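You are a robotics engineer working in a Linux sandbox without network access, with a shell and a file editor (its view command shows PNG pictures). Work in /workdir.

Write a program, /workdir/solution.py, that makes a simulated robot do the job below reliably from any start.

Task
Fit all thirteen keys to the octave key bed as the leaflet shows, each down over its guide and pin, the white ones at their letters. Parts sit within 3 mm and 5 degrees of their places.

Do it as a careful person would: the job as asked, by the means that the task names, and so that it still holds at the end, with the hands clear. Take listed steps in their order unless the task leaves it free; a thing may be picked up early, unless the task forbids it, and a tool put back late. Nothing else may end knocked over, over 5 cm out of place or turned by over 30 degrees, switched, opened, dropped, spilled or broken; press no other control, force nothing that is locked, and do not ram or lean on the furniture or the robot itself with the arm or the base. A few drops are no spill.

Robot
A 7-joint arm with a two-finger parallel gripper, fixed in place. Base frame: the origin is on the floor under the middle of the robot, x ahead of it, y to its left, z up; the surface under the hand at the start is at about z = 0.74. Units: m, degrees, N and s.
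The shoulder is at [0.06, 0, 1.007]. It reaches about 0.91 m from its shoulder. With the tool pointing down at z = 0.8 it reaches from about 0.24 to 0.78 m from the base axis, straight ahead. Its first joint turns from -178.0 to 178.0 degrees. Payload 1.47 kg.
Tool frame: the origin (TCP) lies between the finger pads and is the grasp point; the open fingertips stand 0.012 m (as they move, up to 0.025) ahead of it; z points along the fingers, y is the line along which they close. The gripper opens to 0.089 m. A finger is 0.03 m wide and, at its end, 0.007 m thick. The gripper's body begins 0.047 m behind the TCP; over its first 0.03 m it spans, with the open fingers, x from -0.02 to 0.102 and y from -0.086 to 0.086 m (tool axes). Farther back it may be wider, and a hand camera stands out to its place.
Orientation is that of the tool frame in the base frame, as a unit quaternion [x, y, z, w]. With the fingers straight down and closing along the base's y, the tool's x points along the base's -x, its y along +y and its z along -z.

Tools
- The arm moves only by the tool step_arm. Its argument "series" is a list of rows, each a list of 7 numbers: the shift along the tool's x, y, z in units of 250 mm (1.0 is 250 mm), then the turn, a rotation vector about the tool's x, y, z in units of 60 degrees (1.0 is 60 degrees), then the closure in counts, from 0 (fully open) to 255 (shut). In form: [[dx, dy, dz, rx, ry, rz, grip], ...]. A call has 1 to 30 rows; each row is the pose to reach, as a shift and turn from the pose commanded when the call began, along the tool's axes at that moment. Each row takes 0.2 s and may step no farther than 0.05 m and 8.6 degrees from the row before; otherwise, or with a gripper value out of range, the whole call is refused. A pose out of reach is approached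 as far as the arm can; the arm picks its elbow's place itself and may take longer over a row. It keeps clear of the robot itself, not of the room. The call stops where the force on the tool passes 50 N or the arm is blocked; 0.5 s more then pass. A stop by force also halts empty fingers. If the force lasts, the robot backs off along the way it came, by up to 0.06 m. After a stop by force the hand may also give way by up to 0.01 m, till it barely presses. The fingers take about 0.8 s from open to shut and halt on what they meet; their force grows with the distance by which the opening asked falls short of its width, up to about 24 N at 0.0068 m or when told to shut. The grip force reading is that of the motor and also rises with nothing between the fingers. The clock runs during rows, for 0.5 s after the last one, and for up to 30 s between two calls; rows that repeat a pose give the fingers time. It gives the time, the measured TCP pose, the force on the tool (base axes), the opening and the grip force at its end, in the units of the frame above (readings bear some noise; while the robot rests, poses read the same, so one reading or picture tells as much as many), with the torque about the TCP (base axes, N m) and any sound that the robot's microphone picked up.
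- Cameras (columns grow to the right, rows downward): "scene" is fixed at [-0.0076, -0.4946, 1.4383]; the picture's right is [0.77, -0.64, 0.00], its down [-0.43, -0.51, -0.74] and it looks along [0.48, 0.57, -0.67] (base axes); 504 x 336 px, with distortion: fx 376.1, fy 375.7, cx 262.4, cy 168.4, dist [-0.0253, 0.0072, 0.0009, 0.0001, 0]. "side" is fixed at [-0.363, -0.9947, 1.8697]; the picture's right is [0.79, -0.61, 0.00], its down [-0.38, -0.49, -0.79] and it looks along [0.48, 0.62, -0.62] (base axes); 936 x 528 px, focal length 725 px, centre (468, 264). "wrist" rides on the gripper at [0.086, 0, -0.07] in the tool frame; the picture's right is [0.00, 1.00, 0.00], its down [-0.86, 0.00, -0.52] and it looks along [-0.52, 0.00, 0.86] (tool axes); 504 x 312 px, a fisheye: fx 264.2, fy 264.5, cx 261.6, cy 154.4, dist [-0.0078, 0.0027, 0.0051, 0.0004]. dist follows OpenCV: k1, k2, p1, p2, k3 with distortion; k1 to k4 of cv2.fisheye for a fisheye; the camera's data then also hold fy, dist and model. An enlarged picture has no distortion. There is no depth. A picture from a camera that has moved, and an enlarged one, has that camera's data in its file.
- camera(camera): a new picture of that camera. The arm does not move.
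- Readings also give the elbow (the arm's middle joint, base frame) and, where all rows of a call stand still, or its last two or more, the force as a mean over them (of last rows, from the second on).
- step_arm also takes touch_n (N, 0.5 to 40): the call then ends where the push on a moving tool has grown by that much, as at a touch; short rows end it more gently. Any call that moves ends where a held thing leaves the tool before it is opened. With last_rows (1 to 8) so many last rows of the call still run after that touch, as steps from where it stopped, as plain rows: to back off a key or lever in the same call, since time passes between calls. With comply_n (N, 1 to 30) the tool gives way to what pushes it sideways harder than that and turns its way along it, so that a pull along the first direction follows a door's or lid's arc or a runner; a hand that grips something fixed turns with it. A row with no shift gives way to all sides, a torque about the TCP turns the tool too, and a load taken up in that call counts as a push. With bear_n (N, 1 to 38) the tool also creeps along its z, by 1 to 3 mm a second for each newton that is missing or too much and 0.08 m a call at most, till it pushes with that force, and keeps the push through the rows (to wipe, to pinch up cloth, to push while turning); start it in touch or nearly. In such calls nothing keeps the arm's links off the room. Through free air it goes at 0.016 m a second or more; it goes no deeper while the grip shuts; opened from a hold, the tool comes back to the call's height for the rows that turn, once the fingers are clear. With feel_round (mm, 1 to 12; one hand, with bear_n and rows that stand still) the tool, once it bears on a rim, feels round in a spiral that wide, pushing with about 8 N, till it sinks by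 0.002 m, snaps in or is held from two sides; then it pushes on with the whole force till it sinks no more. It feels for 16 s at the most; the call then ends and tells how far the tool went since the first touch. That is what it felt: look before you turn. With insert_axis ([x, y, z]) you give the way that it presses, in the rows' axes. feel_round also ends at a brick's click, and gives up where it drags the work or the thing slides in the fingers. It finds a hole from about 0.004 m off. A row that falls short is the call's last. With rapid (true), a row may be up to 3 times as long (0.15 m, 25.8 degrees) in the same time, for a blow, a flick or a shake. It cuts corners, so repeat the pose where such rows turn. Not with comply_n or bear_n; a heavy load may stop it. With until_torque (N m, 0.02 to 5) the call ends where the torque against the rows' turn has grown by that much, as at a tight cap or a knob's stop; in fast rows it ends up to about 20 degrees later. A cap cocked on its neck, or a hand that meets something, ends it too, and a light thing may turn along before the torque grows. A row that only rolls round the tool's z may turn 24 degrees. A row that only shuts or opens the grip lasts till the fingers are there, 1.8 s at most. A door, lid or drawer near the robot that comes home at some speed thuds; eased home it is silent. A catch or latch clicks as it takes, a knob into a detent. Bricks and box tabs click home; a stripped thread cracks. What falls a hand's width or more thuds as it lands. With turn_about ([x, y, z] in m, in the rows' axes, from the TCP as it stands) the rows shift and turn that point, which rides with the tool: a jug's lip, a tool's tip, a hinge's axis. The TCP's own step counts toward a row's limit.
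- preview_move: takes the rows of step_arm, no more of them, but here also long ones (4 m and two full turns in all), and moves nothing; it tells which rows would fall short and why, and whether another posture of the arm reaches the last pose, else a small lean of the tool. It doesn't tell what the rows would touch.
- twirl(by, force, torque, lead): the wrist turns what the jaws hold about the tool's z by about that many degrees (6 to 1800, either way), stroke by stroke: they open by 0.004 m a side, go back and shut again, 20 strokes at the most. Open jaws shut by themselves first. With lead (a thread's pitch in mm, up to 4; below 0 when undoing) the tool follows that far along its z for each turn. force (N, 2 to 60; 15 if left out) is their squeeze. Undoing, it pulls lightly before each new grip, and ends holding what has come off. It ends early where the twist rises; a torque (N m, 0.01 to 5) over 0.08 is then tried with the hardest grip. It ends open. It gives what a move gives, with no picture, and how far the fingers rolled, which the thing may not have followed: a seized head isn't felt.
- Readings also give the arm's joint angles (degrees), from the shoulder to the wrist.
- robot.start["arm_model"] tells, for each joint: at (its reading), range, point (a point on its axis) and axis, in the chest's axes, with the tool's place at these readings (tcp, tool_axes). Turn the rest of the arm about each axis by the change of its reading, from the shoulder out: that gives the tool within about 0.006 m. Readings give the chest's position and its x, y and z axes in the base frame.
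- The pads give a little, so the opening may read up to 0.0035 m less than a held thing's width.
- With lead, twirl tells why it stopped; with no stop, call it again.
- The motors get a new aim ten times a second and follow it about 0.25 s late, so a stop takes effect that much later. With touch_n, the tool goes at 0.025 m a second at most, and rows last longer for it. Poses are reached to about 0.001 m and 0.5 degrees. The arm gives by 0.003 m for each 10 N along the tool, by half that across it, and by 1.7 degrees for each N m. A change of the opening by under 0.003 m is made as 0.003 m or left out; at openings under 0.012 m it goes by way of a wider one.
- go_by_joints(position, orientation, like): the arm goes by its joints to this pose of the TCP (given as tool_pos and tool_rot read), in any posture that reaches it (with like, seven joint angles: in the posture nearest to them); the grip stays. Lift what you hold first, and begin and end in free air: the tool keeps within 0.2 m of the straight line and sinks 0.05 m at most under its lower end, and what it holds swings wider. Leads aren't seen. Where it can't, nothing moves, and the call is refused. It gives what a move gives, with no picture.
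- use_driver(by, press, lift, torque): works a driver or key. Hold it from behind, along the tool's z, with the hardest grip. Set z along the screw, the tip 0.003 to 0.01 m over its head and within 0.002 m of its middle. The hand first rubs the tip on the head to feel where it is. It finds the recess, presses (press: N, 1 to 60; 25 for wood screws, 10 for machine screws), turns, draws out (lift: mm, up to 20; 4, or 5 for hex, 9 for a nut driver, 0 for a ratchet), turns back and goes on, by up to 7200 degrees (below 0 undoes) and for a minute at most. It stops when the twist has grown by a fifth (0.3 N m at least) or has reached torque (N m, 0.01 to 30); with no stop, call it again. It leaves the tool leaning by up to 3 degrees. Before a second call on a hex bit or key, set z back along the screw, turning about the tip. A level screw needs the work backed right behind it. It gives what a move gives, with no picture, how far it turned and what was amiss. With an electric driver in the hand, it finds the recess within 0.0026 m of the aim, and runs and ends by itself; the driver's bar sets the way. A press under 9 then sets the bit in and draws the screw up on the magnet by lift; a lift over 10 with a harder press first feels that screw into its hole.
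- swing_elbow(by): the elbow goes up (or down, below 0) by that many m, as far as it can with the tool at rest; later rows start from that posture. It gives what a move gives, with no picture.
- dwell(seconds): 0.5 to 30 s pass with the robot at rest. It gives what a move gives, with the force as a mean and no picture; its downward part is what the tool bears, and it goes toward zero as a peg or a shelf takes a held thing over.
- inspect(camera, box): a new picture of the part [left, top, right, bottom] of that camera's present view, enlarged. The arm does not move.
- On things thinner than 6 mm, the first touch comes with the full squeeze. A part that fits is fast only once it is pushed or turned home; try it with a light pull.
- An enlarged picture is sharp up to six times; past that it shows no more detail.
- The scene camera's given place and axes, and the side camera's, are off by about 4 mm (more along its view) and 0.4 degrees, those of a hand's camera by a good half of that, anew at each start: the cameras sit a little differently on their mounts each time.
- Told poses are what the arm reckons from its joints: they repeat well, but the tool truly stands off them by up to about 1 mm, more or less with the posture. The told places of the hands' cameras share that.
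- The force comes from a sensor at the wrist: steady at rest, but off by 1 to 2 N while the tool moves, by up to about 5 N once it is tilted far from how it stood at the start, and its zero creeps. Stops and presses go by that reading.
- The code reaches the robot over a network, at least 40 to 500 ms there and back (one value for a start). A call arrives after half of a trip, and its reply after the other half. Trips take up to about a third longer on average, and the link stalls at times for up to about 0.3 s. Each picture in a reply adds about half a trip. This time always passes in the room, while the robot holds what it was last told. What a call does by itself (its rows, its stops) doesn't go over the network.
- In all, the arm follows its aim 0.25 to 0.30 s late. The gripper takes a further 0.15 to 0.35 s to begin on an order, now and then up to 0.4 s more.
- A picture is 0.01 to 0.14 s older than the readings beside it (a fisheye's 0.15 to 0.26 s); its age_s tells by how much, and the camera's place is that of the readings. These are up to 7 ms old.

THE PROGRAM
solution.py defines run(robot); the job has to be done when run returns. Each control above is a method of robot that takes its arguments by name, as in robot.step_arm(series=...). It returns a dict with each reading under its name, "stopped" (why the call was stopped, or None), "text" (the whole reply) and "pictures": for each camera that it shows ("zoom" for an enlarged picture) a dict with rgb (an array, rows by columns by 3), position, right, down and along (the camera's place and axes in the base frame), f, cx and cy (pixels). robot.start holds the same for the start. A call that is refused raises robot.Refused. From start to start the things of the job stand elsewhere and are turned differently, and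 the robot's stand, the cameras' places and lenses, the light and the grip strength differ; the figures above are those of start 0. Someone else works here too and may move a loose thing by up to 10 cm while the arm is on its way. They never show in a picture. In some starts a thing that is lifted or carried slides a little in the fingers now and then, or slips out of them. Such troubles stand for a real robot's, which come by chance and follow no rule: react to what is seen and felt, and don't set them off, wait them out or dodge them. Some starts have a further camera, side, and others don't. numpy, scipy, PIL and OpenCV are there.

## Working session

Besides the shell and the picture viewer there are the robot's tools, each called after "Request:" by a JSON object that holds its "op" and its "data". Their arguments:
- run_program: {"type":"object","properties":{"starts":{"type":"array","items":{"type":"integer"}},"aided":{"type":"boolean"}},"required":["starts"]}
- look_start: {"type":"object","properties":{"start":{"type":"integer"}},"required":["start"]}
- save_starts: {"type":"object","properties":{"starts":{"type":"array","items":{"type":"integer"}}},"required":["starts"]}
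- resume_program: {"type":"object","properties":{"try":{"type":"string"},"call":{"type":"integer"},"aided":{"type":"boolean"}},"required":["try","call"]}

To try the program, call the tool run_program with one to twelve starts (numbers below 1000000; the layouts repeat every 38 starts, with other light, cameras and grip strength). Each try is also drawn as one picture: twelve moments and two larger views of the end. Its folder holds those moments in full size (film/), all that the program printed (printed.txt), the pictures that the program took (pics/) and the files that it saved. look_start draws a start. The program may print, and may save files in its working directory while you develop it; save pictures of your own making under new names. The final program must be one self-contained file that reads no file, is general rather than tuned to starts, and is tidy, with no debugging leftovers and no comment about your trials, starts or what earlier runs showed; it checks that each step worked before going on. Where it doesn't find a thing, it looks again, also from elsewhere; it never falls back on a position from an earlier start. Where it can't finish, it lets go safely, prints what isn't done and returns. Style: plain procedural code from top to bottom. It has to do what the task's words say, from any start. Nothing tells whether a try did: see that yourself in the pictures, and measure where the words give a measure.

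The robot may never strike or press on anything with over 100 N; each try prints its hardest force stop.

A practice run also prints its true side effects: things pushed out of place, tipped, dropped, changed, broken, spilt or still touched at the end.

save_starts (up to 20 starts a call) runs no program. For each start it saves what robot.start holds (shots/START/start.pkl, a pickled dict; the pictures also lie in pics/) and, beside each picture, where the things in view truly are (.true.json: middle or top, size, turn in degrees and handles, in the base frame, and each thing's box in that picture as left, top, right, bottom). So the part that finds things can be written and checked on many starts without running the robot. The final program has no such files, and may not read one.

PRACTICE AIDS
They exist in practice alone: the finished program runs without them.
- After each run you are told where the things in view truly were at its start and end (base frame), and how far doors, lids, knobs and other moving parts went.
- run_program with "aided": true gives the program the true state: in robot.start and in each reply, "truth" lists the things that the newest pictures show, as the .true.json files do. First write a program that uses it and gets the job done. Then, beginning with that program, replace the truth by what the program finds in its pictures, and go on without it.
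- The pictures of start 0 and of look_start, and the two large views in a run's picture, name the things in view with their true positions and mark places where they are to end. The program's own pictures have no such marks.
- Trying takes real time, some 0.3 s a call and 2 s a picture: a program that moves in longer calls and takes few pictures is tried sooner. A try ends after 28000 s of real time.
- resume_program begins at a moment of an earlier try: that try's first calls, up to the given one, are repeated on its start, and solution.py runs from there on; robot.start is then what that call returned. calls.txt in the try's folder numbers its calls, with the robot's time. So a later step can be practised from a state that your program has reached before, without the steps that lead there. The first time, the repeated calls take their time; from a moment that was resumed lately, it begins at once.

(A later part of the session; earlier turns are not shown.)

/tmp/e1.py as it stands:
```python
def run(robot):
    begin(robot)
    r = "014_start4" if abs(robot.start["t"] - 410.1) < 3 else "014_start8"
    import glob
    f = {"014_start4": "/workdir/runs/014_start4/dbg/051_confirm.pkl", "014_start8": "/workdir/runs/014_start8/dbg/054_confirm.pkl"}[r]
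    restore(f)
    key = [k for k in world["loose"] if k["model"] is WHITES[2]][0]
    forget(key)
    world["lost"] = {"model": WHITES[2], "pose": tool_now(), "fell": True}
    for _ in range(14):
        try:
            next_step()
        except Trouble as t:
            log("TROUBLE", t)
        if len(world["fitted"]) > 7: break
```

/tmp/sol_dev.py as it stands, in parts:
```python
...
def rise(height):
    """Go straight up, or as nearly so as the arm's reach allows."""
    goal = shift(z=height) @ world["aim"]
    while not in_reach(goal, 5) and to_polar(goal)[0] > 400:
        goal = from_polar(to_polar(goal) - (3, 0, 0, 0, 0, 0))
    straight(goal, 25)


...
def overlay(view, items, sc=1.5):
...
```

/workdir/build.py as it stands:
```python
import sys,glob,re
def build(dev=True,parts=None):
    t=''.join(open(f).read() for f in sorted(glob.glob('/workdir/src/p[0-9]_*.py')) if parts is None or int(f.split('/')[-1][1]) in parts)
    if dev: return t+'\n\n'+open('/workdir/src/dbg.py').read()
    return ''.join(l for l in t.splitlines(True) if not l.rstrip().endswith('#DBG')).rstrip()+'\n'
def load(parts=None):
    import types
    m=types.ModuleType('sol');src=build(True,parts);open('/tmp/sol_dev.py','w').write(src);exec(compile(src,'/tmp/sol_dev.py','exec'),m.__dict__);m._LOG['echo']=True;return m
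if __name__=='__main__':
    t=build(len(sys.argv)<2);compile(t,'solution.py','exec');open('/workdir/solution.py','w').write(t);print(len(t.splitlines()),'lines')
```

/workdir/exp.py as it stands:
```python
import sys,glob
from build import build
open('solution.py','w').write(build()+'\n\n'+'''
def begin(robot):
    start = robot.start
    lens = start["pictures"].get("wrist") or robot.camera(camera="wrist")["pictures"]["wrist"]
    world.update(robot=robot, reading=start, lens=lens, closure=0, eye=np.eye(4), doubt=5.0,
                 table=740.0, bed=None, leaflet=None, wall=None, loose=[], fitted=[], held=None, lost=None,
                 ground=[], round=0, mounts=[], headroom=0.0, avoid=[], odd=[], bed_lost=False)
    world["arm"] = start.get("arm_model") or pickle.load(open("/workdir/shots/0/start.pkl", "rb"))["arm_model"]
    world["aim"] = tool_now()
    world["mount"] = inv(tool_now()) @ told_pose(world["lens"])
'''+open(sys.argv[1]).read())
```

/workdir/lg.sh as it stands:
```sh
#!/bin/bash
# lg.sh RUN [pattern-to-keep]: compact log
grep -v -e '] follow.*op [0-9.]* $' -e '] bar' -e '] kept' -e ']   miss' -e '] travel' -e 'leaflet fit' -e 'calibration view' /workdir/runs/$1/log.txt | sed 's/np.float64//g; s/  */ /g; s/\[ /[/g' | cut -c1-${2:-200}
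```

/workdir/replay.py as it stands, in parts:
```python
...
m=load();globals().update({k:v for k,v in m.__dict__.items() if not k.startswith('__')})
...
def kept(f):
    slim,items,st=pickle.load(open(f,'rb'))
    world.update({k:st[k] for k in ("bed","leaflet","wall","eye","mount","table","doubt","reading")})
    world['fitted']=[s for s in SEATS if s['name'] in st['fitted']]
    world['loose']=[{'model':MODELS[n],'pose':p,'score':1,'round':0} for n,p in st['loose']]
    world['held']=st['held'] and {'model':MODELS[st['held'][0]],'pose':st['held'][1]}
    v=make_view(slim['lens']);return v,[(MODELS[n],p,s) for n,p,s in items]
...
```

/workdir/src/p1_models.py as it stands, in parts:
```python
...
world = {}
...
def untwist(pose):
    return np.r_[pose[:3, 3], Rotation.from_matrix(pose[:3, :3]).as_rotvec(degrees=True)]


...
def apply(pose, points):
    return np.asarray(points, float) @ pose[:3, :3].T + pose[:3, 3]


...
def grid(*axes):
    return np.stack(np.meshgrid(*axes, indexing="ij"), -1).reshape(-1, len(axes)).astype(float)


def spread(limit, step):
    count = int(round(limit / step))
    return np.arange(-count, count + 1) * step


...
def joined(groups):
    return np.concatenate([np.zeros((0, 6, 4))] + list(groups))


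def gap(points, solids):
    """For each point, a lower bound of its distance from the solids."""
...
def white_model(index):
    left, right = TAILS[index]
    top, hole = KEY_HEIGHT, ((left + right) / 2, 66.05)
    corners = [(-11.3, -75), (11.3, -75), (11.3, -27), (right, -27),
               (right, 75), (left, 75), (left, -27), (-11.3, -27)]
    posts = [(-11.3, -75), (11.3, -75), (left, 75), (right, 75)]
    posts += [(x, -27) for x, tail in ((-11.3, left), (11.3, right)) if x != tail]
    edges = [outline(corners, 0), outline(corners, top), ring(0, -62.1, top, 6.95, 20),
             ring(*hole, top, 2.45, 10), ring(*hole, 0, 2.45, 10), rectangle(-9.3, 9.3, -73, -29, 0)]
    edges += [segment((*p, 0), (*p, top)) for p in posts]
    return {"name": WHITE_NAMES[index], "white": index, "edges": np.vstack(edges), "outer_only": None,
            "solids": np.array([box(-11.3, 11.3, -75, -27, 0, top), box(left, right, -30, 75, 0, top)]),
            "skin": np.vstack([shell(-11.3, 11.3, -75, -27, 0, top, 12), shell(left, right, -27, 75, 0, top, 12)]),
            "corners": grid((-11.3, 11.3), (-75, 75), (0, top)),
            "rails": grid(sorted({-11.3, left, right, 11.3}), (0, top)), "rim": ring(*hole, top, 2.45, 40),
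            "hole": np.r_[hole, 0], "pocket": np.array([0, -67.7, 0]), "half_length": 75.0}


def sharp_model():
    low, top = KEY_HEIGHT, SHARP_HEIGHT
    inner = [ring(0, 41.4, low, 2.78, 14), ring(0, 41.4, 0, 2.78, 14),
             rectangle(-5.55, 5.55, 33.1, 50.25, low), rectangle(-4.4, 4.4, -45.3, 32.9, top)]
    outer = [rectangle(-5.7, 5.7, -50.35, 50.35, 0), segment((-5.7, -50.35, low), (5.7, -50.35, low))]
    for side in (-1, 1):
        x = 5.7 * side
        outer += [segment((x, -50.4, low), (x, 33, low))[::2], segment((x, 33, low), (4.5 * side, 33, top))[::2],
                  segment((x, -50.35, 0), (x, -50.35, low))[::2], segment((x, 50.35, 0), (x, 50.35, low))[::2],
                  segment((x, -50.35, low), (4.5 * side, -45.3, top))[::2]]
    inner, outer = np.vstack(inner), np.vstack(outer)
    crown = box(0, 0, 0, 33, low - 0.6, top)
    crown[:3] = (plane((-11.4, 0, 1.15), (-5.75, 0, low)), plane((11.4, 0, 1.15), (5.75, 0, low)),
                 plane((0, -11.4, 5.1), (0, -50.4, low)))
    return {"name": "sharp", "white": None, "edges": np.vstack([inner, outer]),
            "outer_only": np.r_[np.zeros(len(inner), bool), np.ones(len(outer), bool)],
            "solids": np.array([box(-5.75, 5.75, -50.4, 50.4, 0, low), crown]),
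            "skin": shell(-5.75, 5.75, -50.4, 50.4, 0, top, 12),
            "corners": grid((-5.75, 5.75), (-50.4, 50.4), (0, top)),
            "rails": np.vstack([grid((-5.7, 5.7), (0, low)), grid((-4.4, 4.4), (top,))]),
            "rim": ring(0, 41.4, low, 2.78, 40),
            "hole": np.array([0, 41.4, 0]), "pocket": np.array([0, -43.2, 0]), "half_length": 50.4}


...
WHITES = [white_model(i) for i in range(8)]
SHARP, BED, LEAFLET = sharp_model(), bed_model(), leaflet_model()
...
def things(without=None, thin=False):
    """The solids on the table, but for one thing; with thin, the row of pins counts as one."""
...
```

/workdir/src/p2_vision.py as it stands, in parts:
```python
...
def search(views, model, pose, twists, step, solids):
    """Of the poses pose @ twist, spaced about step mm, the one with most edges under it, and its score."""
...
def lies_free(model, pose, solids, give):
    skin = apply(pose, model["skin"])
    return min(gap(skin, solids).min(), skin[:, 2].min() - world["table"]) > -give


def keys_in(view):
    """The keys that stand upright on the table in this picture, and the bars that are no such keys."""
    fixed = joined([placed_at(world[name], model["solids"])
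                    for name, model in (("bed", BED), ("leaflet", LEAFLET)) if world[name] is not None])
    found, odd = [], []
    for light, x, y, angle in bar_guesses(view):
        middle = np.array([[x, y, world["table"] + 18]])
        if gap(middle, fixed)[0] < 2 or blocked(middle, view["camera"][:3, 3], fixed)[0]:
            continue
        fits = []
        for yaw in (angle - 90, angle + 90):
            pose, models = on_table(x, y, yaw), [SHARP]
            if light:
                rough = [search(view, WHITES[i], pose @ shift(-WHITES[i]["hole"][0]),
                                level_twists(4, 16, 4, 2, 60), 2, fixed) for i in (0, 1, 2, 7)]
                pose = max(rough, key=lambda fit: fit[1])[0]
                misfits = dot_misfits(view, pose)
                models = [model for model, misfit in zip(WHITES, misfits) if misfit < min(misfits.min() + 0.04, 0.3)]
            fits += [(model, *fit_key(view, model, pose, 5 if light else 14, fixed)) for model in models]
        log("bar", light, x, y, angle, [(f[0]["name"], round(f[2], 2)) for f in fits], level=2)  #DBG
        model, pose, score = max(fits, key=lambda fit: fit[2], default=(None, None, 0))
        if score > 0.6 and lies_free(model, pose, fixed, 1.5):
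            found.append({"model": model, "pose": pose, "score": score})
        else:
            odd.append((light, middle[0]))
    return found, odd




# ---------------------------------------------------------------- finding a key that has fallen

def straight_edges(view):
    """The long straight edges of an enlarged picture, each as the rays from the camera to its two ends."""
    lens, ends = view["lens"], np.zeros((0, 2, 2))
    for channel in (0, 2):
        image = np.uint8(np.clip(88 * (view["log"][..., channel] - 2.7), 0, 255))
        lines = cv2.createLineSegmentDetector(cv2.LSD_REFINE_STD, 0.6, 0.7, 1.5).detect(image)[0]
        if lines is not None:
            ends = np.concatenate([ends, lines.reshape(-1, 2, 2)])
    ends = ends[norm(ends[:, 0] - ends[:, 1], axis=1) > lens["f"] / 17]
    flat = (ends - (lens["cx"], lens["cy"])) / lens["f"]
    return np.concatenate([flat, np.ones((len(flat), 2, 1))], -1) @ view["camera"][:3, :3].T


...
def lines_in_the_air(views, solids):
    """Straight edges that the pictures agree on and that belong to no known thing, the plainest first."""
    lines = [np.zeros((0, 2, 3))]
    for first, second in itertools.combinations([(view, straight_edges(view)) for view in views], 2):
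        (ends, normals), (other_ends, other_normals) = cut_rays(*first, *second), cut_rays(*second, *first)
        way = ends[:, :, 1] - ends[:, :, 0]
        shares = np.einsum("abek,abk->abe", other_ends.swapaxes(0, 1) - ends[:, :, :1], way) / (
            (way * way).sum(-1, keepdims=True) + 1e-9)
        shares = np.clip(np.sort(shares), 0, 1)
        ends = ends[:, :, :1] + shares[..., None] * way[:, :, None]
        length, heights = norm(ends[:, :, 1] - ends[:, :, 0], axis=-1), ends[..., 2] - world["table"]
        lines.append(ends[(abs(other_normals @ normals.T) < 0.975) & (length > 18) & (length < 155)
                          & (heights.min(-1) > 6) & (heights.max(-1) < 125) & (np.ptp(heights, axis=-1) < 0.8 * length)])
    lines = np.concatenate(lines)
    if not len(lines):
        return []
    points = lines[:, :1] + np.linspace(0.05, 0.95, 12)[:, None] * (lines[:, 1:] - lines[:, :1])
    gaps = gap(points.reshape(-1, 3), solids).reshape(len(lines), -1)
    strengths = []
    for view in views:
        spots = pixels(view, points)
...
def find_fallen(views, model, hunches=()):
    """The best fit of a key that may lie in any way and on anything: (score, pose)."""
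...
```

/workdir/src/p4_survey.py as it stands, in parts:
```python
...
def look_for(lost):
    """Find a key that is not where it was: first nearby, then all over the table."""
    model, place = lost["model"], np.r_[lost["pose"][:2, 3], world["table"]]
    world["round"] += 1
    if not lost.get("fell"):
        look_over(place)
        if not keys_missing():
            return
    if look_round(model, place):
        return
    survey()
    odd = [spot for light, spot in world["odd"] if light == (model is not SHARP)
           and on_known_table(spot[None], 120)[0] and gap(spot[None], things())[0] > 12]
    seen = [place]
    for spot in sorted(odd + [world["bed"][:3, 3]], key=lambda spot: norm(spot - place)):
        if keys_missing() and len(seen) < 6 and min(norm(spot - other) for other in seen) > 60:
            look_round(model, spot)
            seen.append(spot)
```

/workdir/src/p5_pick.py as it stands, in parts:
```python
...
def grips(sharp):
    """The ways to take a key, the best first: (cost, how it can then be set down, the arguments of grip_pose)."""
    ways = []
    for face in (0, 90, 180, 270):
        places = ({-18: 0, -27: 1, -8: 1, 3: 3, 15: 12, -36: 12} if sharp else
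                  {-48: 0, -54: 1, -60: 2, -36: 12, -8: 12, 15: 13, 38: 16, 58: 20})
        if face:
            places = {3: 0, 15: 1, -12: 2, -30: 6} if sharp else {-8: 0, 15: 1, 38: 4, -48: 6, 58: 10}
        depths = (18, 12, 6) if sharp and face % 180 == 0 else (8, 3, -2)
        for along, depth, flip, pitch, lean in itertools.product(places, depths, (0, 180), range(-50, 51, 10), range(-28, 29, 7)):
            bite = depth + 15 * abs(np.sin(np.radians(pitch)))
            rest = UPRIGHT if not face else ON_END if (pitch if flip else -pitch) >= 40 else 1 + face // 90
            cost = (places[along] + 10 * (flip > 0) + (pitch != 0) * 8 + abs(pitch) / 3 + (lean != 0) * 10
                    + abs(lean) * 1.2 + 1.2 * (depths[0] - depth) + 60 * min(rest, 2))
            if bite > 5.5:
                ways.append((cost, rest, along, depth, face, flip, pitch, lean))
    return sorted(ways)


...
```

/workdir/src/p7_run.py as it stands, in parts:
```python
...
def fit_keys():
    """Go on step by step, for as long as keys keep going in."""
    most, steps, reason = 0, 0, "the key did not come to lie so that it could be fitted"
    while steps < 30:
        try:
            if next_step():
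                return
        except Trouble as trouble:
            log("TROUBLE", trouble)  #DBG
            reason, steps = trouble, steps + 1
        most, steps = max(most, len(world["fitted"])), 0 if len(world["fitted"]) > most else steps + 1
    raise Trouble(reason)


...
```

View /tmp/m.png

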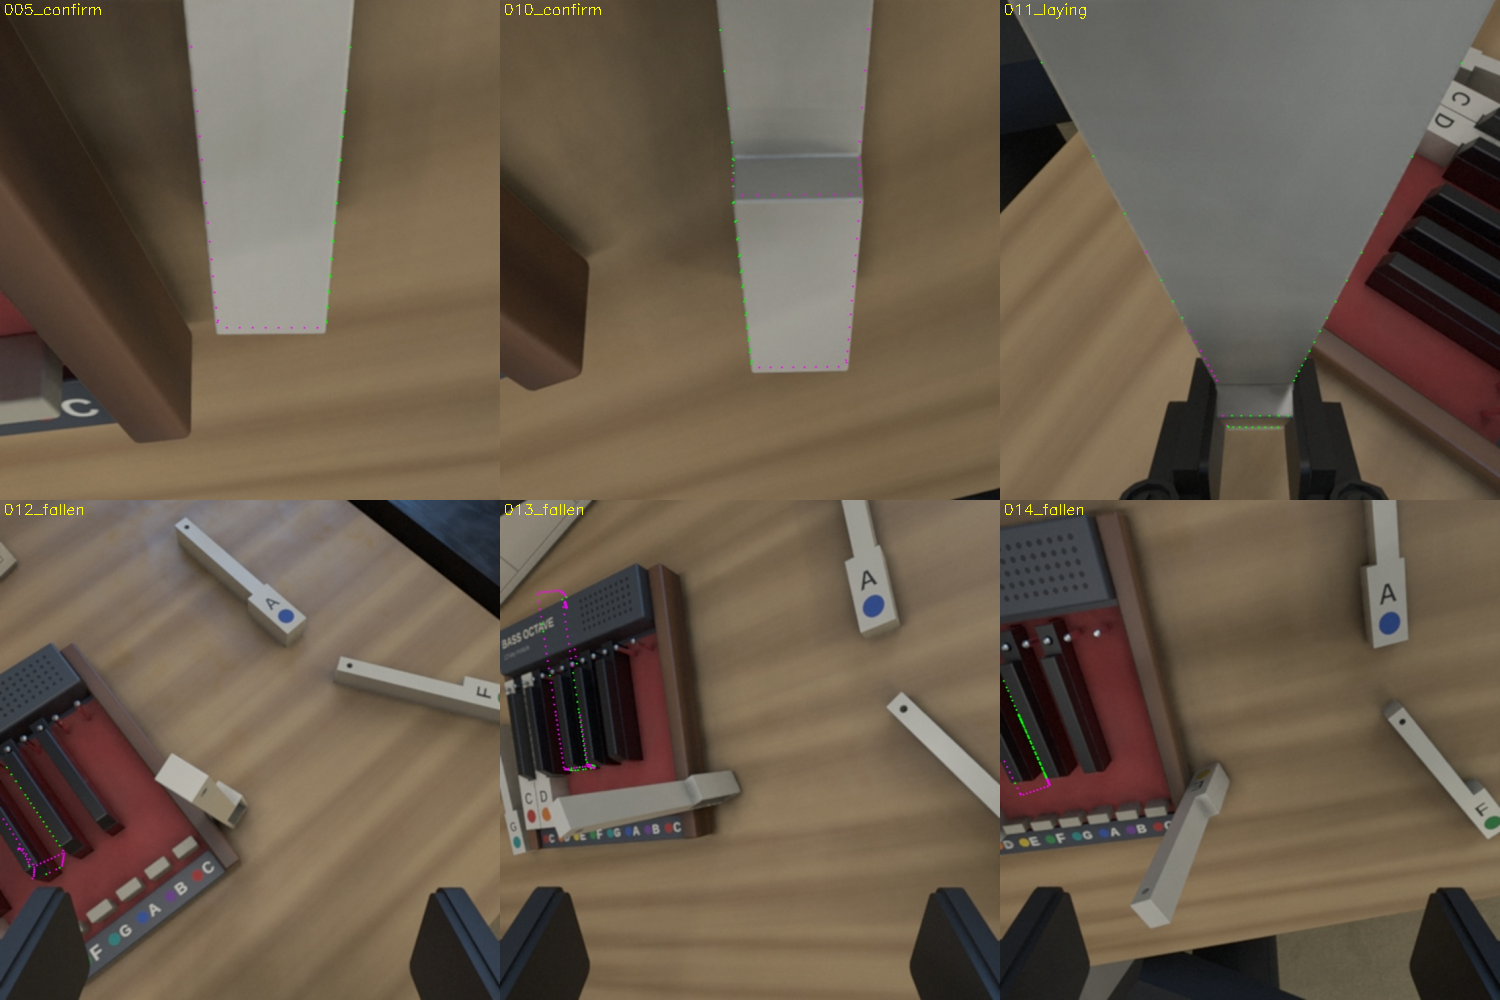

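```bash
cd /workdir && python3 - <<'EOF'
import re
def sub(f, a, b, n=1):
    s=open(f).read(); assert s.count(a)>=1, (f,a); open(f,'w').write(s.replace(a,b) if n==0 else s.replace(a,b,n))
sub('src/p1_models.py', '''            "corners": grid((-11.3, 11.3), (-75, 75), (0, top)),
''','''            "corners": grid((-11.3, 11.3), (-75, 75), (0, top)), "core": grid(hole[:1], range(-55, 70, 10), (top / 2,)),
''')
sub('src/p1_models.py', '''            "corners": grid((-5.75, 5.75), (-50.4, 50.4), (0, top)),
''','''            "corners": grid((-5.75, 5.75), (-50.4, 50.4), (0, top)), "core": grid((0,), spread(30, 10), (8, 22)),
''')
sub('src/p2_vision.py', '''    skin = apply(pose, model["skin"])
    return min(gap(skin, solids).min(), skin[:, 2].min() - world["table"]) > -give
''','''    skin, core = apply(pose, model["skin"]), apply(pose, model["core"])
    return min(gap(skin, solids).min(), gap(core, solids).min() - 4, skin[:, 2].min() - world["table"]) > -give
''')
sub('src/p2_vision.py', '''                          & (heights.min(-1) > 6) & (heights.max(-1) < 125) & (np.ptp(heights, axis=-1) < 0.8 * length)])''',
'''                          & (heights.min(-1) > 0) & (heights.mean(-1) > 6) & (heights.max(-1) < 160)])''')
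sub('src/p2_vision.py', '''    return found, odd




''','''    return found, odd


''')
EOF
cat replay.py; cat > /tmp/x.py <<'EOF'
import glob,time
from replay import *
import replay
S=replay.S if hasattr(replay,'S') else None
print(dir(replay)[:10])
EOF
ls /tmp/*.py; cat /tmp/ff*.py 2>/dev/null | head -40
```

```text
"""Load kept views of a run: views(run) -> list of (name, view, items, state); sets world."""
import sys,glob,os,json,pickle; sys.path.insert(0,'/workdir')
from build import load
m=load();globals().update({k:v for k,v in m.__dict__.items() if not k.startswith('__')})
MODELS={x['name']:x for x in WHITES+[SHARP]};MODELS['bed']=BED
def kept(f):
    slim,items,st=pickle.load(open(f,'rb'))
    world.update({k:st[k] for k in ("bed","leaflet","wall","eye","mount","table","doubt","reading")})
    world['fitted']=[s for s in SEATS if s['name'] in st['fitted']]
    world['loose']=[{'model':MODELS[n],'pose':p,'score':1,'round':0} for n,p in st['loose']]
    world['held']=st['held'] and {'model':MODELS[st['held'][0]],'pose':st['held'][1]}
    v=make_view(slim['lens']);return v,[(MODELS[n],p,s) for n,p,s in items]
def show(view,items,box=None,sc=4,gamma=.6):
    im=np.uint8(255*(view['rgb'][:,:,::-1]/255)**gamma)
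    x0,y0,x1,y1=box or (0,0,im.shape[1],im.shape[0])
    im=cv2.resize(im[y0:y1,x0:x1],None,fx=sc,fy=sc,interpolation=cv2.INTER_CUBIC)
    for (model,pose,solids),c in zip(items,[(0,255,0),(255,0,255),(0,255,255)]*9):
        _,sp,_,_=seen_edges(view,model,pose,solids)
        for p in (sp-(x0,y0)+.5)*sc-.5: cv2.circle(im,(int(p[0]*16),int(p[1]*16)),20,c,-1,cv2.LINE_AA,4)
    return im
/tmp/a.py
/tmp/b.py
/tmp/c.py
/tmp/e.py
/tmp/e1.py
/tmp/g.py
/tmp/h.py
/tmp/sol_dev.py
/tmp/t.py
/tmp/t2.py
/tmp/t3.py
/tmp/t4.py
/tmp/x.py
```

```bash
cd /workdir && cat > /tmp/ff.py <<'EOF'
import time,sys,os
from replay import *
_LOG=m._LOG;_LOG['echo']=True;_LOG['level']=3
def test(run,ns,model):
    vs=[kept(glob.glob(f'runs/{run}/dbg/{n:03d}_*.pkl')[0])[0] for n in ns]
    world['loose']=[k for k in world['loose'] if k['model'] is not model or model is SHARP]
    t=time.time();sc,p=find_fallen(vs,model);print(run,ns,round(sc,2),untwist(p), apply(p,model['corners'].mean(0)),round(time.time()-t,1))
    return vs,p
vs,p=test('018_start4',[12,13,14,15],WHITES[2])
cv2.imwrite('/tmp/m.png',np.vstack([np.hstack([cv2.resize(m.overlay(v,[(WHITES[2],p,things())]),(600,600)) for v in vs[i:i+2]]) for i in (0,2)]))
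test('018_start4',[16,17,18,19],WHITES[2])
test('018_start4',[1,2,3,4],WHITES[2])
EOF
python3 - < /tmp/ff.py
```

```text
line 3.75 [532.69  92.06 776.88] [554.97 178.18 777.22]
line 3.16 [458.68 422.2  792.22] [406.76 380.57 792.1 ]
line 2.91 [558.94 402.67 771.58] [460.4  323.55 770.54]
line 2.72 [477.05 402.7  792.32] [433.7  367.64 792.26]
line 2.72 [484.38 431.05 786.16] [529.47 376.   785.  ]
line 2.15 [490.34 396.57 766.  ] [427.84 346.59 764.42]
line 2.10 [473.57 419.37 763.4 ] [407.89 366.46 765.05]
line 1.80 [447.26 431.6  768.18] [392.22 386.81 768.91]
fallen 30 [0.47, 0.46, 0.42, 0.42, 0.38, 0.38, 0.37, 0.31, 0.0, 0.0, 0.0, 0.0] turned [0.46, 0.0, 0.0, 0.0, 0.0, 0.0, 0.0, 0.0]
018_start4 [12, 13, 14, 15] 0.47 [451.44 424.28 782.22 -25.74 -54.68 -46.62] [446.16 430.76 787.33] 6.0
line 7.14 [401.98 522.84 780.99] [288.4  429.95 782.03]
line 5.81 [434.2  634.81 746.02] [557.07 550.33 745.63]
line 5.42 [419.98 500.97 781.49] [345.36 440.35 781.71]
line 4.31 [323.15 463.14 770.41] [386.2  514.66 769.83]
line 4.01 [274.57 482.66 760.89] [326.65 535.69 761.49]
line 3.93 [347.47 460.93 782.32] [411.34 512.6  780.39]
line 3.14 [344.08 448.6  807.37] [412.96 503.56 805.21]
line 3.05 [414.42 478.26 781.24] [355.87 431.31 780.76]
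fallen 28 [0.47, 0.4, 0.4, 0.39, 0.38, 0.38, 0.38, 0.35, 0.35, 0.35, 0.34, 0.25] turned [0.4, 0.25, 0.0, 0.0, 0.35, 0.0, 0.39, 0.0]
018_start4 [16, 17, 18, 19] 0.47 [342.34 475.78 777.35 -77.84  38.22 110.01] [336.5  482.98 780.52] 5.6
line 6.40 [568.59 333.71 751.47] [435.79 268.36 764.8 ]
line 5.32 [444.75 249.61 765.06] [577.21 315.25 752.59]
line 3.50 [490.23 397.35 765.24] [425.48 345.11 764.52]
line 2.83 [638.76 244.39 757.85] [680.56 286.05 757.73]
line 2.74 [554.46 183.51 760.57] [521.38  54.94 760.07]
line 2.62 [468.86 284.2  768.32] [436.69 268.71 766.3 ]
line 2.54 [465.82 393.82 791.99] [426.95 362.45 792.42]
line 2.50 [557.45 324.35 787.37] [441.04 266.86 798.68]
fallen 32 [0.81, 0.81, 0.81, 0.81, 0.8, 0.8, 0.72, 0.71, 0.61, 0.58, 0.58, 0.58] turned [0.81, 0.0, 0.58, 0.0, 0.0, 0.0, 0.0, 0.0]
018_start4 [1, 2, 3, 4] 0.81 [509.68 281.81 748.58 -52.96 -77.71 -45.56] [505.33 290.59 748.46] 5.5
```

View /tmp/m.png

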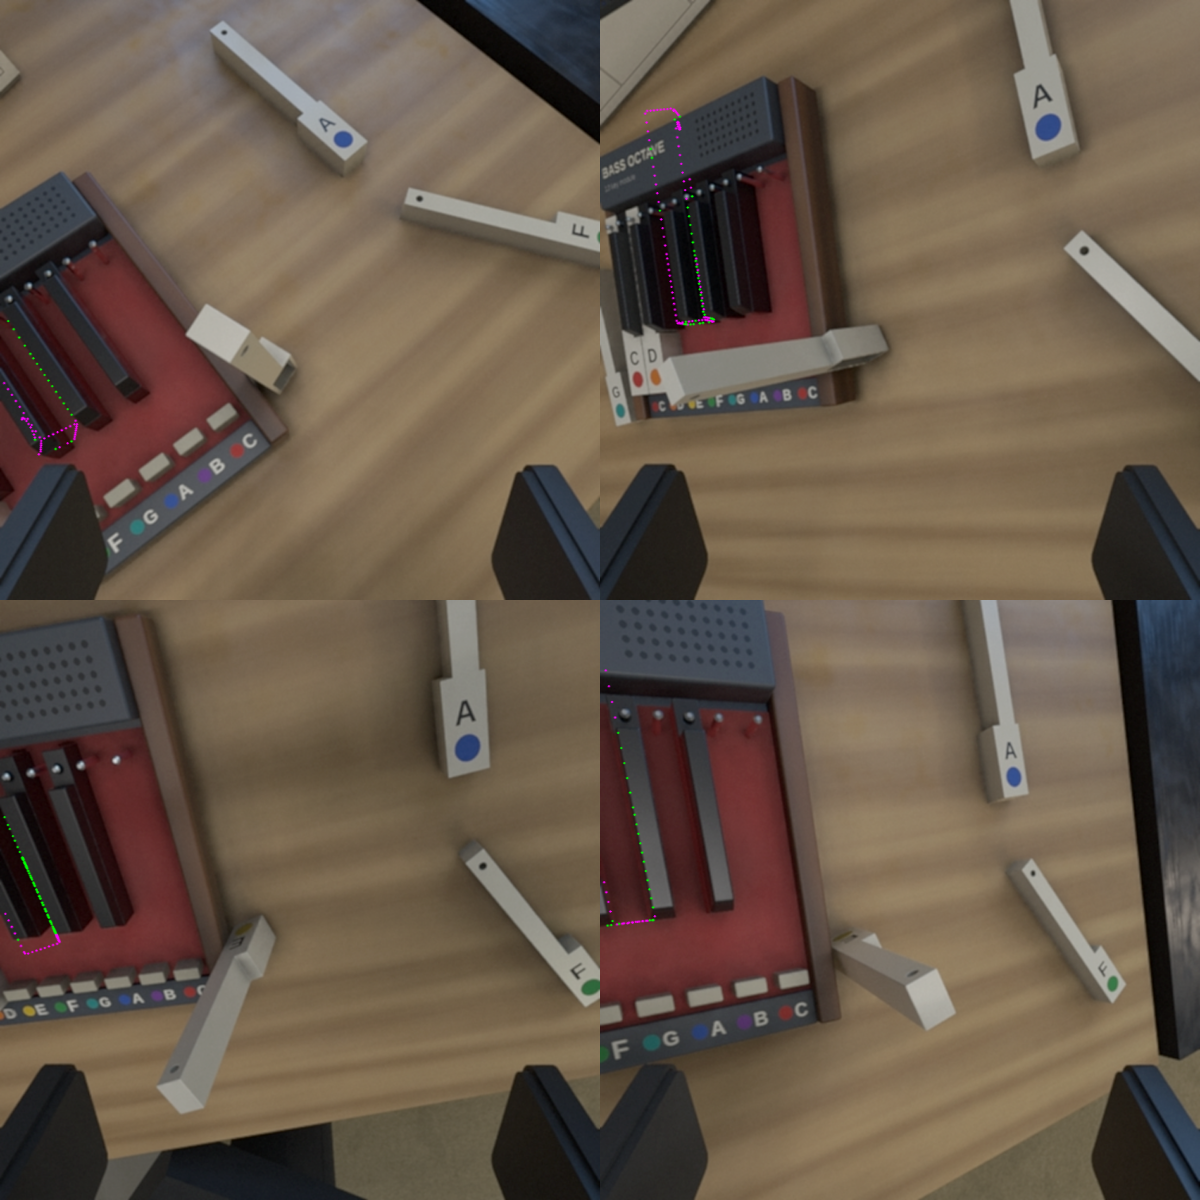

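```bash
cd /workdir && python3 - <<'EOF'
def sub(f, a, b, n=1):
    s=open(f).read(); assert s.count(a)>=1, (f,a); open(f,'w').write(s.replace(a,b) if n==0 else s.replace(a,b,n))
sub('src/p2_vision.py', '''def straight_edges(view):
    """The long straight edges of an enlarged picture, each as the rays from the camera to its two ends."""
''','''def faces_hit(eye, rays, solids):
    """For each ray from the eye, the number of the face of the solids that it meets first, or -1."""
    planes = solids.transpose(1, 0, 2)
    rates = planes[..., :3] @ rays.T + 1e-12
    depths = -(planes[..., :3] @ eye + planes[..., 3])[..., None] / rates
    entries = np.where(rates < 0, depths, 0.0)
    hits = np.where(entries.max(0) < np.where(rates > 0, depths, np.inf).min(0), entries.max(0), np.inf)
    first = hits.argmin(0), np.arange(len(rays))
    return np.where(np.isfinite(hits[first]), 6 * first[0] + entries.argmax(0)[first], -1)


def straight_edges(view, solids):
    """The long edges in an enlarged picture that no known thing explains, each as the rays to its two ends."""
''')
sub('src/p2_vision.py', '''    return np.concatenate([flat, np.ones((len(flat), 2, 1))], -1) @ view["camera"][:3, :3].T
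''','''    rays = np.concatenate([flat, np.ones((len(flat), 2, 1))], -1) @ view["camera"][:3, :3].T
    normals = np.cross(rays[:, :1], rays[:, 1:])
    middles = rays[:, :1] + np.linspace(0.1, 0.9, 7)[:, None] * (rays[:, 1:] - rays[:, :1])
    sides = [faces_hit(view["camera"][:3, 3], (middles + aside * normals / norm(normals, axis=-1, keepdims=True))
                       .reshape(-1, 3), joined([solids, view["hand"]])) for aside in (-0.005, 0.005)]
    return rays[(sides[0] != sides[1]).reshape(-1, 7).mean(1) < 0.7]
''')
sub('src/p2_vision.py','straight_edges(view)) for','straight_edges(view, solids)) for')
EOF
python3 - < /tmp/ff.py
```

```text
line 1.57 [416.36 293.87 887.94] [406.17 277.12 887.87]
line 1.20 [446.76 405.23 817.13] [418.62 382.3  817.79]
line 1.15 [425.31 265.28 831.97] [430.8  261.91 789.45]
line 1.13 [434.71 265.07 756.28] [427.64 257.5  817.26]
line 1.08 [421.91 290.44 847.69] [432.35 283.36 762.36]
line 1.06 [409.43 273.86 861.42] [420.36 268.79 779.4 ]
line 1.02 [452.74 408.01 792.28] [406.91 370.66 793.36]
line 0.96 [481.18 396.23 792.31] [425.53 350.84 792.81]
fallen 32 [0.87, 0.86, 0.86, 0.86, 0.86, 0.86, 0.85, 0.54, 0.54, 0.54, 0.5, 0.5] turned [0.86, 0.41, 0.31, 0.45, 0.34, 0.43, 0.5, 0.37]
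018_start4 [12, 13, 14, 15] 0.87 [425.13 265.01 815.35  21.98 108.68 104.32] [430.22 273.39 815.35] 11.2
line 1.62 [403.02 402.29 794.42] [447.87 438.82 793.94]
line 1.55 [456.72 614.71 753.23] [433.92 631.73 750.93]
line 1.41 [424.33 289.25 823.23] [430.09 285.27 777.87]
line 1.08 [451.19 323.41 766.4 ] [507.47 368.61 767.49]
line 1.07 [479.36 617.27 765.47] [459.31 634.85 771.25]
line 1.05 [500.81 618.87 789.11] [481.14 616.31 765.64]
line 0.97 [439.91 279.09 790.73] [432.29 283.74 851.49]
line 0.97 [407.98 401.71 848.56] [444.28 431.27 848.44]
fallen 28 [0.84, 0.84, 0.84, 0.83, 0.61, 0.6, 0.57, 0.57, 0.57, 0.52, 0.47, 0.45] turned [0.83, 0.47, 0.25, 0.52, 0.31, 0.45, 0.38, 0.4]
018_start4 [16, 17, 18, 19] 0.84 [424.91 265.27 815.55  21.78 108.98 104.5 ] [429.95 273.68 815.54] 10.0
line 6.40 [568.59 333.71 751.47] [435.79 268.36 764.8 ]
line 5.32 [444.75 249.61 765.06] [577.21 315.25 752.59]
line 2.61 [474.62 286.98 768.7 ] [436.32 268.56 765.67]
line 2.50 [557.45 324.35 787.37] [441.04 266.86 798.68]
line 2.44 [485.85 267.86 757.09] [577.4  314.48 750.76]
line 1.92 [473.39 288.9  765.2 ] [435.53 268.45 765.26]
line 1.49 [451.43 410.16 836.57] [408.15 375.05 837.05]
line 1.44 [574.71 309.96 745.76] [456.6  250.3  754.93]
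fallen 32 [0.81, 0.81, 0.81, 0.81, 0.81, 0.81, 0.81, 0.81, 0.8, 0.8, 0.8, 0.72] turned [0.81, 0.0, 0.58, 0.0, 0.0, 0.0, 0.0, 0.0]
018_start4 [1, 2, 3, 4] 0.81 [509.68 281.81 748.58 -52.96 -77.71 -45.56] [505.33 290.59 748.46] 8.7
```

```bash
cd /workdir && python3 - <<'EOF'
def sub(f, a, b, n=1):
    s=open(f).read(); assert s.count(a)>=1, (f,a); open(f,'w').write(s.replace(a,b) if n==0 else s.replace(a,b,n))
sub('src/p4_survey.py', '''    world["round"] += 1
    if not lost.get("fell"):
''','''    world["round"] += 1
    rise(max(0.0, world["table"] + 190 - world["aim"][2, 3]))
    if not lost.get("fell"):
''')
sub('src/p5_pick.py', '''{-8: 0, 15: 1, 38: 4, -48: 6, 58: 10}''','''{-8: 0, 15: 1, 38: 4, 58: 10, -48: 25}''')
EOF
python3 exp.py /tmp/e1.py
```

```text
(no output)
```

Request:
{"op": "resume_program", "data": {"try": "014_start4", "call": 216}}

```text
start 4: the program ran to its end; ended at 578 s after 72 calls; force stops 0; side effects: none; picture: runs/019_start4/film.png
truly, at the start (base frame, m): octave key bed middle [0.415, 0.412, 0.762], turned -51.0 degrees; low c note key middle [0.351, 0.134, 0.75], turned -136.0 degrees; d note key middle [0.237, 0.289, 0.75], turned 58.0 degrees; e note key middle [0.541, 0.292, 0.75], turned -61.0 degrees; f note key middle [0.549, 0.107, 0.75], turned -14.0 degrees; g note key middle [0.288, 0.504, 0.75], turned -44.0 degrees; a note key middle [0.65, 0.269, 0.75], turned -45.0 degrees; b note key middle [0.083, 0.486, 0.75], turned -42.0 degrees; high c note key middle [0.23, 0.657, 0.75], turned -12.0 degrees; sharp key middle [0.276, 0.546, 0.755], turned -42.0 degrees; sharp key middle [0.146, 0.416, 0.755], turned -71.0 degrees; sharp key middle [0.593, 0.264, 0.755], turned -46.0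 degrees; sharp key middle [0.669, 0.216, 0.755], turned -29.0 degrees; sharp key middle [0.427, 0.189, 0.755], turned -46.0 degrees
truly, at the end (base frame, m): octave key bed middle [0.415, 0.412, 0.762], turned -51.0 degrees; low c note key middle [0.352, 0.468, 0.77], turned -51.0 degrees; d note key middle [0.367, 0.449, 0.77], turned -51.0 degrees; e note key middle [0.382, 0.431, 0.77], turned -51.0 degrees; f note key middle [0.549, 0.107, 0.75], turned -14.0 degrees; g note key middle [0.288, 0.504, 0.75], turned -44.0 degrees; a note key middle [0.65, 0.269, 0.75], turned -45.0 degrees; b note key middle [0.083, 0.486, 0.75], turned -42.0 degrees; high c note key middle [0.23, 0.657, 0.75], turned -12.0 degrees; sharp key middle [0.395, 0.454, 0.775], turned -51.0 degrees; sharp key middle [0.377, 0.476, 0.775], turned -51.0 degrees; sharp key middle [0.455, 0.38, 0.775], turned -51.0 degrees; sharp key middle [0.421, 0.422, 0.775], turned -51.0 degrees; sharp key middle [0.438, 0.401, 0.775], turned -51.0 degrees; key module leaflet middle [0.553, 0.67, 0.873], turned -34.0 degrees
```

```bash
cd /workdir && ./lg.sh 019_start4 200 | grep -v "] *key [0-9]" | head -80
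```

```text
[421.1|6] posture [50.6 -8.3 -43.6 131.8 39.9 48. -44.1] [5.32 -5.77 0. 131.07 46.12 51.78 -48.32] [5.1, -6.0, 0.1, 131.4, 46.5, 51.5, -48.6] dev 4.78 [-0.27 0.2 -0.79 -0.19 0.25 0.11] None
[426.9|10] fallen 33 [0.81, 0.81, 0.81, 0.81, 0.81, 0.81, 0.8, 0.8, 0.8, 0.75, 0.72, 0.72] turned [0.81, 0.0, 0.59, 0.0, 0.0, 0.0, 0.0, 0.0]
[426.9|10] NOTE look round E 4 0.81 [509.61 281.87 748.58 -52.89 -77.67 -45.6 ]
[426.9|10] ===== E
[426.9|10] grip E 118.33 [32.66 -31.76 9.8 -45.48 -97.52 97.52] 29.60
[440.6|12] confirm fallen E 1.00 [2.36 3.19 -0.54 0.1 -0.05 0.03]
[449.2|16] gripped 20.00 19.60 26.30 [-0.23 0.15 -0.04 0.05 -0.09 0.13]
[451.2|17] lay down at 1 [475.45 252.37 814.8 75.23 59.07 59.07]
[457.2|19] in hand E 0.80 45 [0. -0.13 0.09 -0. 0.1 0.21] free 0.93 [-0.08 -0.36 0.39 0.18 0. 0.18]
[463.4|21] follow 10 {'touch_n': 3} miss [8.43 0.08 -6.73 0.06 0.28 -0.16] q [56.8, 61.5, -21.2, 62.9, -9.5, 99.5, 144.8] F [0.0, -0.1, 1.3] [0.05, -0.02, -0.01] op 0.02 stopped in row 9: the force on
[463.4|21] laid [-0.02 -0.14 1.96]
[467.8|23] ===== E
[467.8|23] grip E 33.33 [-0. -31.74 40.98 104.09 104.09 -37.89] 32.60
[480.5|26] confirm fallen E 0.92 [-0.03 -1.71 -0.37 0.05 0.24 -0.13]
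[493.1|30] gripped 22.60 22.60 26.10 [0.35 -0.98 -0. 0.37 0.08 0.21]
[495.1|31] lay down at 0 [515.45 272.37 739.8 0. 0. -59.12]
[501.1|33] in hand E 0.79 81 [-0.01 0.23 -0.06 -0.02 -0.06 0.57] free 0.91 [0.13 -0.3 -0.32 -0.32 -0.05 -0.21]
[505.1|35] follow 10 {'touch_n': 6} miss [-37.42 -0.24 -44.33 -0.02 -0.04 -0.01] q [36.6, 50.7, -9.7, 66.6, 6.0, 103.3, -3.3] F [0.1, 0.0, 0.2] [0.05, -0.02, -0.02] op 0.00 stopped in row 3: the held 
[505.1|35] TROUBLE the key slipped out of the fingers
[516.8|41] posture [55.4 -4.6 -48.5 128.5 42.7 49. -45.3] [5.82 -2.92 0. 128.07 46.4 51.31 -47.73] [20.5, -3.1, -14.5, 128.3, 45.5, 50.6, -47.1] dev 3.44 [0.2 0.08 0.25 -0.09 0.05 -0.05] None
[522.6|45] fallen 33 [0.95, 0.95, 0.95, 0.95, 0.95, 0.95, 0.95, 0.95, 0.94, 0.94, 0.94, 0.94] turned [0.95, 0.52, 0.38, 0.62, 0.39, 0.54, 0.45, 0.57]
[522.6|45] NOTE look round E 4 0.95 [514.99 271.33 739.99 0.16 0.41 -56.59]
[522.6|45] ===== E
[522.6|45] grip E 0.00 [-0. -48. 36.9 127.28 127.28 0. ] 32.60
[534.6|47] confirm E [array([0.99, 0.5 ])] [0.83 0.08 0.11 -0.01 0.01 0.04]
[543.1|51] gripped 22.60 22.60 25.30 [0.26 -0.15 0.61 -0.01 0.01 0.09]
[549.1|55] in hand E 0.95 74 [0.45 -0.42 0.03 -0. -0.03 -0.27] free 0.97 [-0.04 0.07 0.83 0.83 0.01 0.02]
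[549.1|55] hole 0.50
[549.1|55] bed from here 0.98 144 [0.5 -0.08 -0.07 0.03 -0.02 -0.04] aim [0.29 0.4 -0.06 -0.16 -0.16 -0.08]
[552.0|57] in hand E 0.88 74 [0.03 -0.14 0.03 -0.01 -0.09 0.03] free 0.85 [-0. 0.84 0.54 -0.24 -0.06 0.01]
[552.0|57] hole 0.50
[552.0|57] bed from here 0.99 93 [0.54 -0.01 -0.23 0.03 -0.01 0.02] aim [-0.02 0.24 0.26 0.05 0.25 0.16]
[571.9|68] in hand E 0.98 64 [0.05 0.11 0.01 -0.02 -0.02 -0.09] free 0.98 [0. 0.23 -0.11 -0.44 0. 0.01]
[571.9|68] hole 0.50
[571.9|68] bed from here 1.00 65 [0.55 -0.35 -0.05 0. 0. 0.04] aim [0.02 -0.23 -0.34 0.08 -0.16 -0.25]
[571.9|68] before letting go [-0.32 0.15 29.33 -0.39 0.15 29.7 ]
[576.8|71] seated E [0.96, 0.63] 84 [0.39 -0.24 0.72 0.22 -0. 0.21]
```

Request:
{"op": "resume_program", "data": {"try": "014_start8", "call": 223}}

```text
start 8: the program ran to its end; ended at 498 s after 38 calls; force stops 0; side effects: none; picture: runs/020_start8/film.png
truly, at the start (base frame, m): octave key bed middle [0.355, 0.482, 0.762], turned 130.0 degrees; low c note key middle [0.288, 0.28, 0.75], turned 72.0 degrees; d note key middle [0.096, 0.464, 0.75], turned -47.0 degrees; e note key middle [0.456, 0.352, 0.75], turned -44.0 degrees; f note key middle [0.48, 0.118, 0.75], turned 157.0 degrees; g note key middle [0.253, 0.632, 0.75], turned -44.0 degrees; a note key middle [0.606, 0.333, 0.75], turned -41.0 degrees; b note key middle [0.032, 0.61, 0.75], turned 111.0 degrees; high c note key middle [0.181, 0.728, 0.75], turned -48.0 degrees; sharp key middle [0.18, 0.638, 0.755], turned -32.0 degrees; sharp key middle [0.053, 0.484, 0.755], turned -42.0 degrees; sharp key middle [0.511, 0.326, 0.755], turned -71.0 degrees; sharp key middle [0.628, 0.25, 0.755], turned -69.0 degrees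; sharp key middle [0.38, 0.209, 0.755], turned -27.0 degrees
truly, at the end (base frame, m): octave key bed middle [0.355, 0.482, 0.762], turned 130.0 degrees; low c note key middle [0.419, 0.428, 0.77], turned 130.0 degrees; d note key middle [0.404, 0.446, 0.77], turned 130.0 degrees; e note key middle [0.389, 0.464, 0.77], turned 130.0 degrees; f note key middle [0.48, 0.118, 0.75], turned 157.0 degrees; g note key middle [0.253, 0.632, 0.75], turned -44.0 degrees; a note key middle [0.606, 0.333, 0.75], turned -41.0 degrees; b note key middle [0.032, 0.61, 0.75], turned 111.0 degrees; high c note key middle [0.181, 0.728, 0.75], turned -48.0 degrees; sharp key middle [0.314, 0.513, 0.775], turned 130.0 degrees; sharp key middle [0.331, 0.493, 0.775], turned 130.0 degrees; sharp key middle [0.376, 0.44, 0.775], turned 130.0 degrees; sharp key middle [0.348, 0.472, 0.775], turned 130.0 degrees; sharp key middle [0.394, 0.418, 0.775], turned 130.0 degrees; key module leaflet middle [0.588, 0.637, 0.873], turned -47.0 degrees
```

```bash
cd /workdir && for r in 014_start7 014_start8 014_start9 014_start1; do grep -H SLID runs/$r/log.txt | head -3 | sed 's/np.float64//g; s/  */ /g; s/\[ /[/g; s/SLID \[[^]]*\]//'; done; echo; grep -h "in hand" runs/01[234]*/log.txt | sed 's/np.float64//g; s/  */ /g; s/\[ /[/g' | awk '{print}' | python3 -c "
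import sys,re,numpy as np
rows=[]
for l in sys.stdin:
    m=re.search(r'in hand (.*?) ([0-9.]+) (\d+) \[(.*?)\] free ([0-9.]+) \[(.*?)\]',l)
    if m: rows.append((m[1],float(m[2]),np.array(m[4].split(),float),float(m[5]),np.array(m[6].split(),float)))
for kind in ('sharp','white'):
    r=[x for x in rows if (x[0]=='sharp')==(kind=='sharp')]
    print(kind,len(r))
    print(np.round(np.percentile([x[1] for x in r],[2,5,10,25,50]),2), np.round(np.percentile([x[4][2] for x in r],[1,5,25,50,75,95,99]),2), np.round(np.percentile([x[4][3] for x in r],[1,5,25,50,75,95,99]),2))
"; ./lg.sh 020_start8 200 | grep -v "] *key [0-9]" | head -40
```

```text
runs/014_start7/log.txt:[239.3|111]  [0.25 -0.95 -0.35 0.63 0.02 -0.05]
runs/014_start8/log.txt:[197.7|96]  [0.59 -1.94 -3.48 -4.37 0.06 0.51]
runs/014_start8/log.txt:[245.1|121]  [0.55 -1.87 -2.55 -3.45 0.1 0.57]
runs/014_start9/log.txt:[134.6|71]  [0.36 -6.89 -6.17 -24.21 -0.02 -0.01]
runs/014_start9/log.txt:[223.2|122]  [0.11 -12.05 -8.7 -33.57 0.02 -0.01]
runs/014_start9/log.txt:[233.9|125]  [-0.12 0.24 0.36 -0.02 -0.01 0.05]
runs/014_start1/log.txt:[464.2|256]  [0.59 -0.83 -3.17 -3.33 -0.01 -0.26]
runs/014_start1/log.txt:[512.7|281]  [0.56 -0.37 -2.58 -2.05 -0.03 -0.2 ]
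runs/014_start1/log.txt:[560.6|306]  [0.53 -0.94 -5.36 -5.1 -0.02 -0.2 ]

sharp 144
[0.15 0.45 0.65 0.76 0.83] [-3.43 -1.95 -1.31 -0.92 -0.53  0.38  1.13] [-3.47 -1.64  0.03  0.45  0.63  0.93  1.23]
white 171
[0.17 0.24 0.8  0.9  0.96] [-2.62 -1.24 -0.3  -0.02  0.35  0.7   0.8 ] [-3.04 -0.7  -0.32 -0.11  0.22  0.82  1.04]
[441.4|6] posture [67.5 4.3 -42. 121.4 49.6 51.8 -47.8] [26.5 3.15 0. 121.75 46.62 49.84 -46. ] [27.9, 3.3, -1.5, 121.6, 46.7, 49.9, -46.1] dev 2.55 [-0.06 0.18 0.34 -0.09 0.09 0. ] None
[446.7|10] fallen 33 [0.93, 0.93, 0.93, 0.92, 0.92, 0.92, 0.92, 0.52, 0.51, 0.49, 0.49, 0.48] turned [0.93, 0.35, 0.38, 0.51, 0.39, 0.46, 0.49, 0.4]
[446.7|10] NOTE look round E 4 0.93 [397.14 442.05 788.48 -0.36 0.48 54.32]
[446.7|10] ===== E
[446.7|10] grip E 0.00 [-0. -48. 36.9 127.28 127.28 0. ] 32.60
[457.4|12] confirm fallen E 0.96 [0.13 0.48 -0.05 0.25 -0.37 0.02]
[464.7|16] gripped 22.90 22.60 21.30 [0.21 -0.52 -0.15 -0.02 0.03 0.08]
[471.4|20] in hand E 0.95 74 [0.27 0.13 -0. 0. 0.03 -0.01] free 0.93 [-0.04 -0.26 0.31 0.57 0.05 -0. ]
[471.4|20] hole 0.50
[471.4|20] bed from here 0.94 140 [1.06 0.36 -0.25 0.03 -0.02 -0.04] aim [0.21 -0.41 0.01 0.02 0.03 0.2 ]
[473.9|22] in hand E 0.99 74 [-0.02 -0.01 0.01 -0. 0.01 -0.01] free 0.99 [-0.03 -0.12 0.4 0.54 0.04 -0.01]
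[473.9|22] hole 0.50
[473.9|22] bed from here 0.97 95 [0.94 0.18 -0.13 0.02 -0.01 -0.01] aim [-0.37 0.18 -0.19 0.05 -0. -0.29]
[493.2|34] in hand E 0.92 65 [0.02 0.01 -0.02 0. -0. 0.05] free 0.95 [0.03 -0.49 -0.64 -0.23 -0.02 -0.01]
[493.2|34] hole 0.50
[493.2|34] bed from here 0.95 66 [1.01 0.12 -0.26 0.02 -0. 0.07] aim [-0.06 0.33 -0.23 0.02 -0.05 -0.19]
[493.2|34] before letting go [0.2 0.41 29.24 -0.52 0.43 29.35]
[497.1|37] seated E [0.99, 0.65] 86 [0.69 -0.21 0.6 0.23 0.13 0.16]
```

```bash
cd /workdir && sed -i 's/while steps < 30:/while steps < 45:/' src/p7_run.py && python3 build.py
```

```text
1998 lines
```

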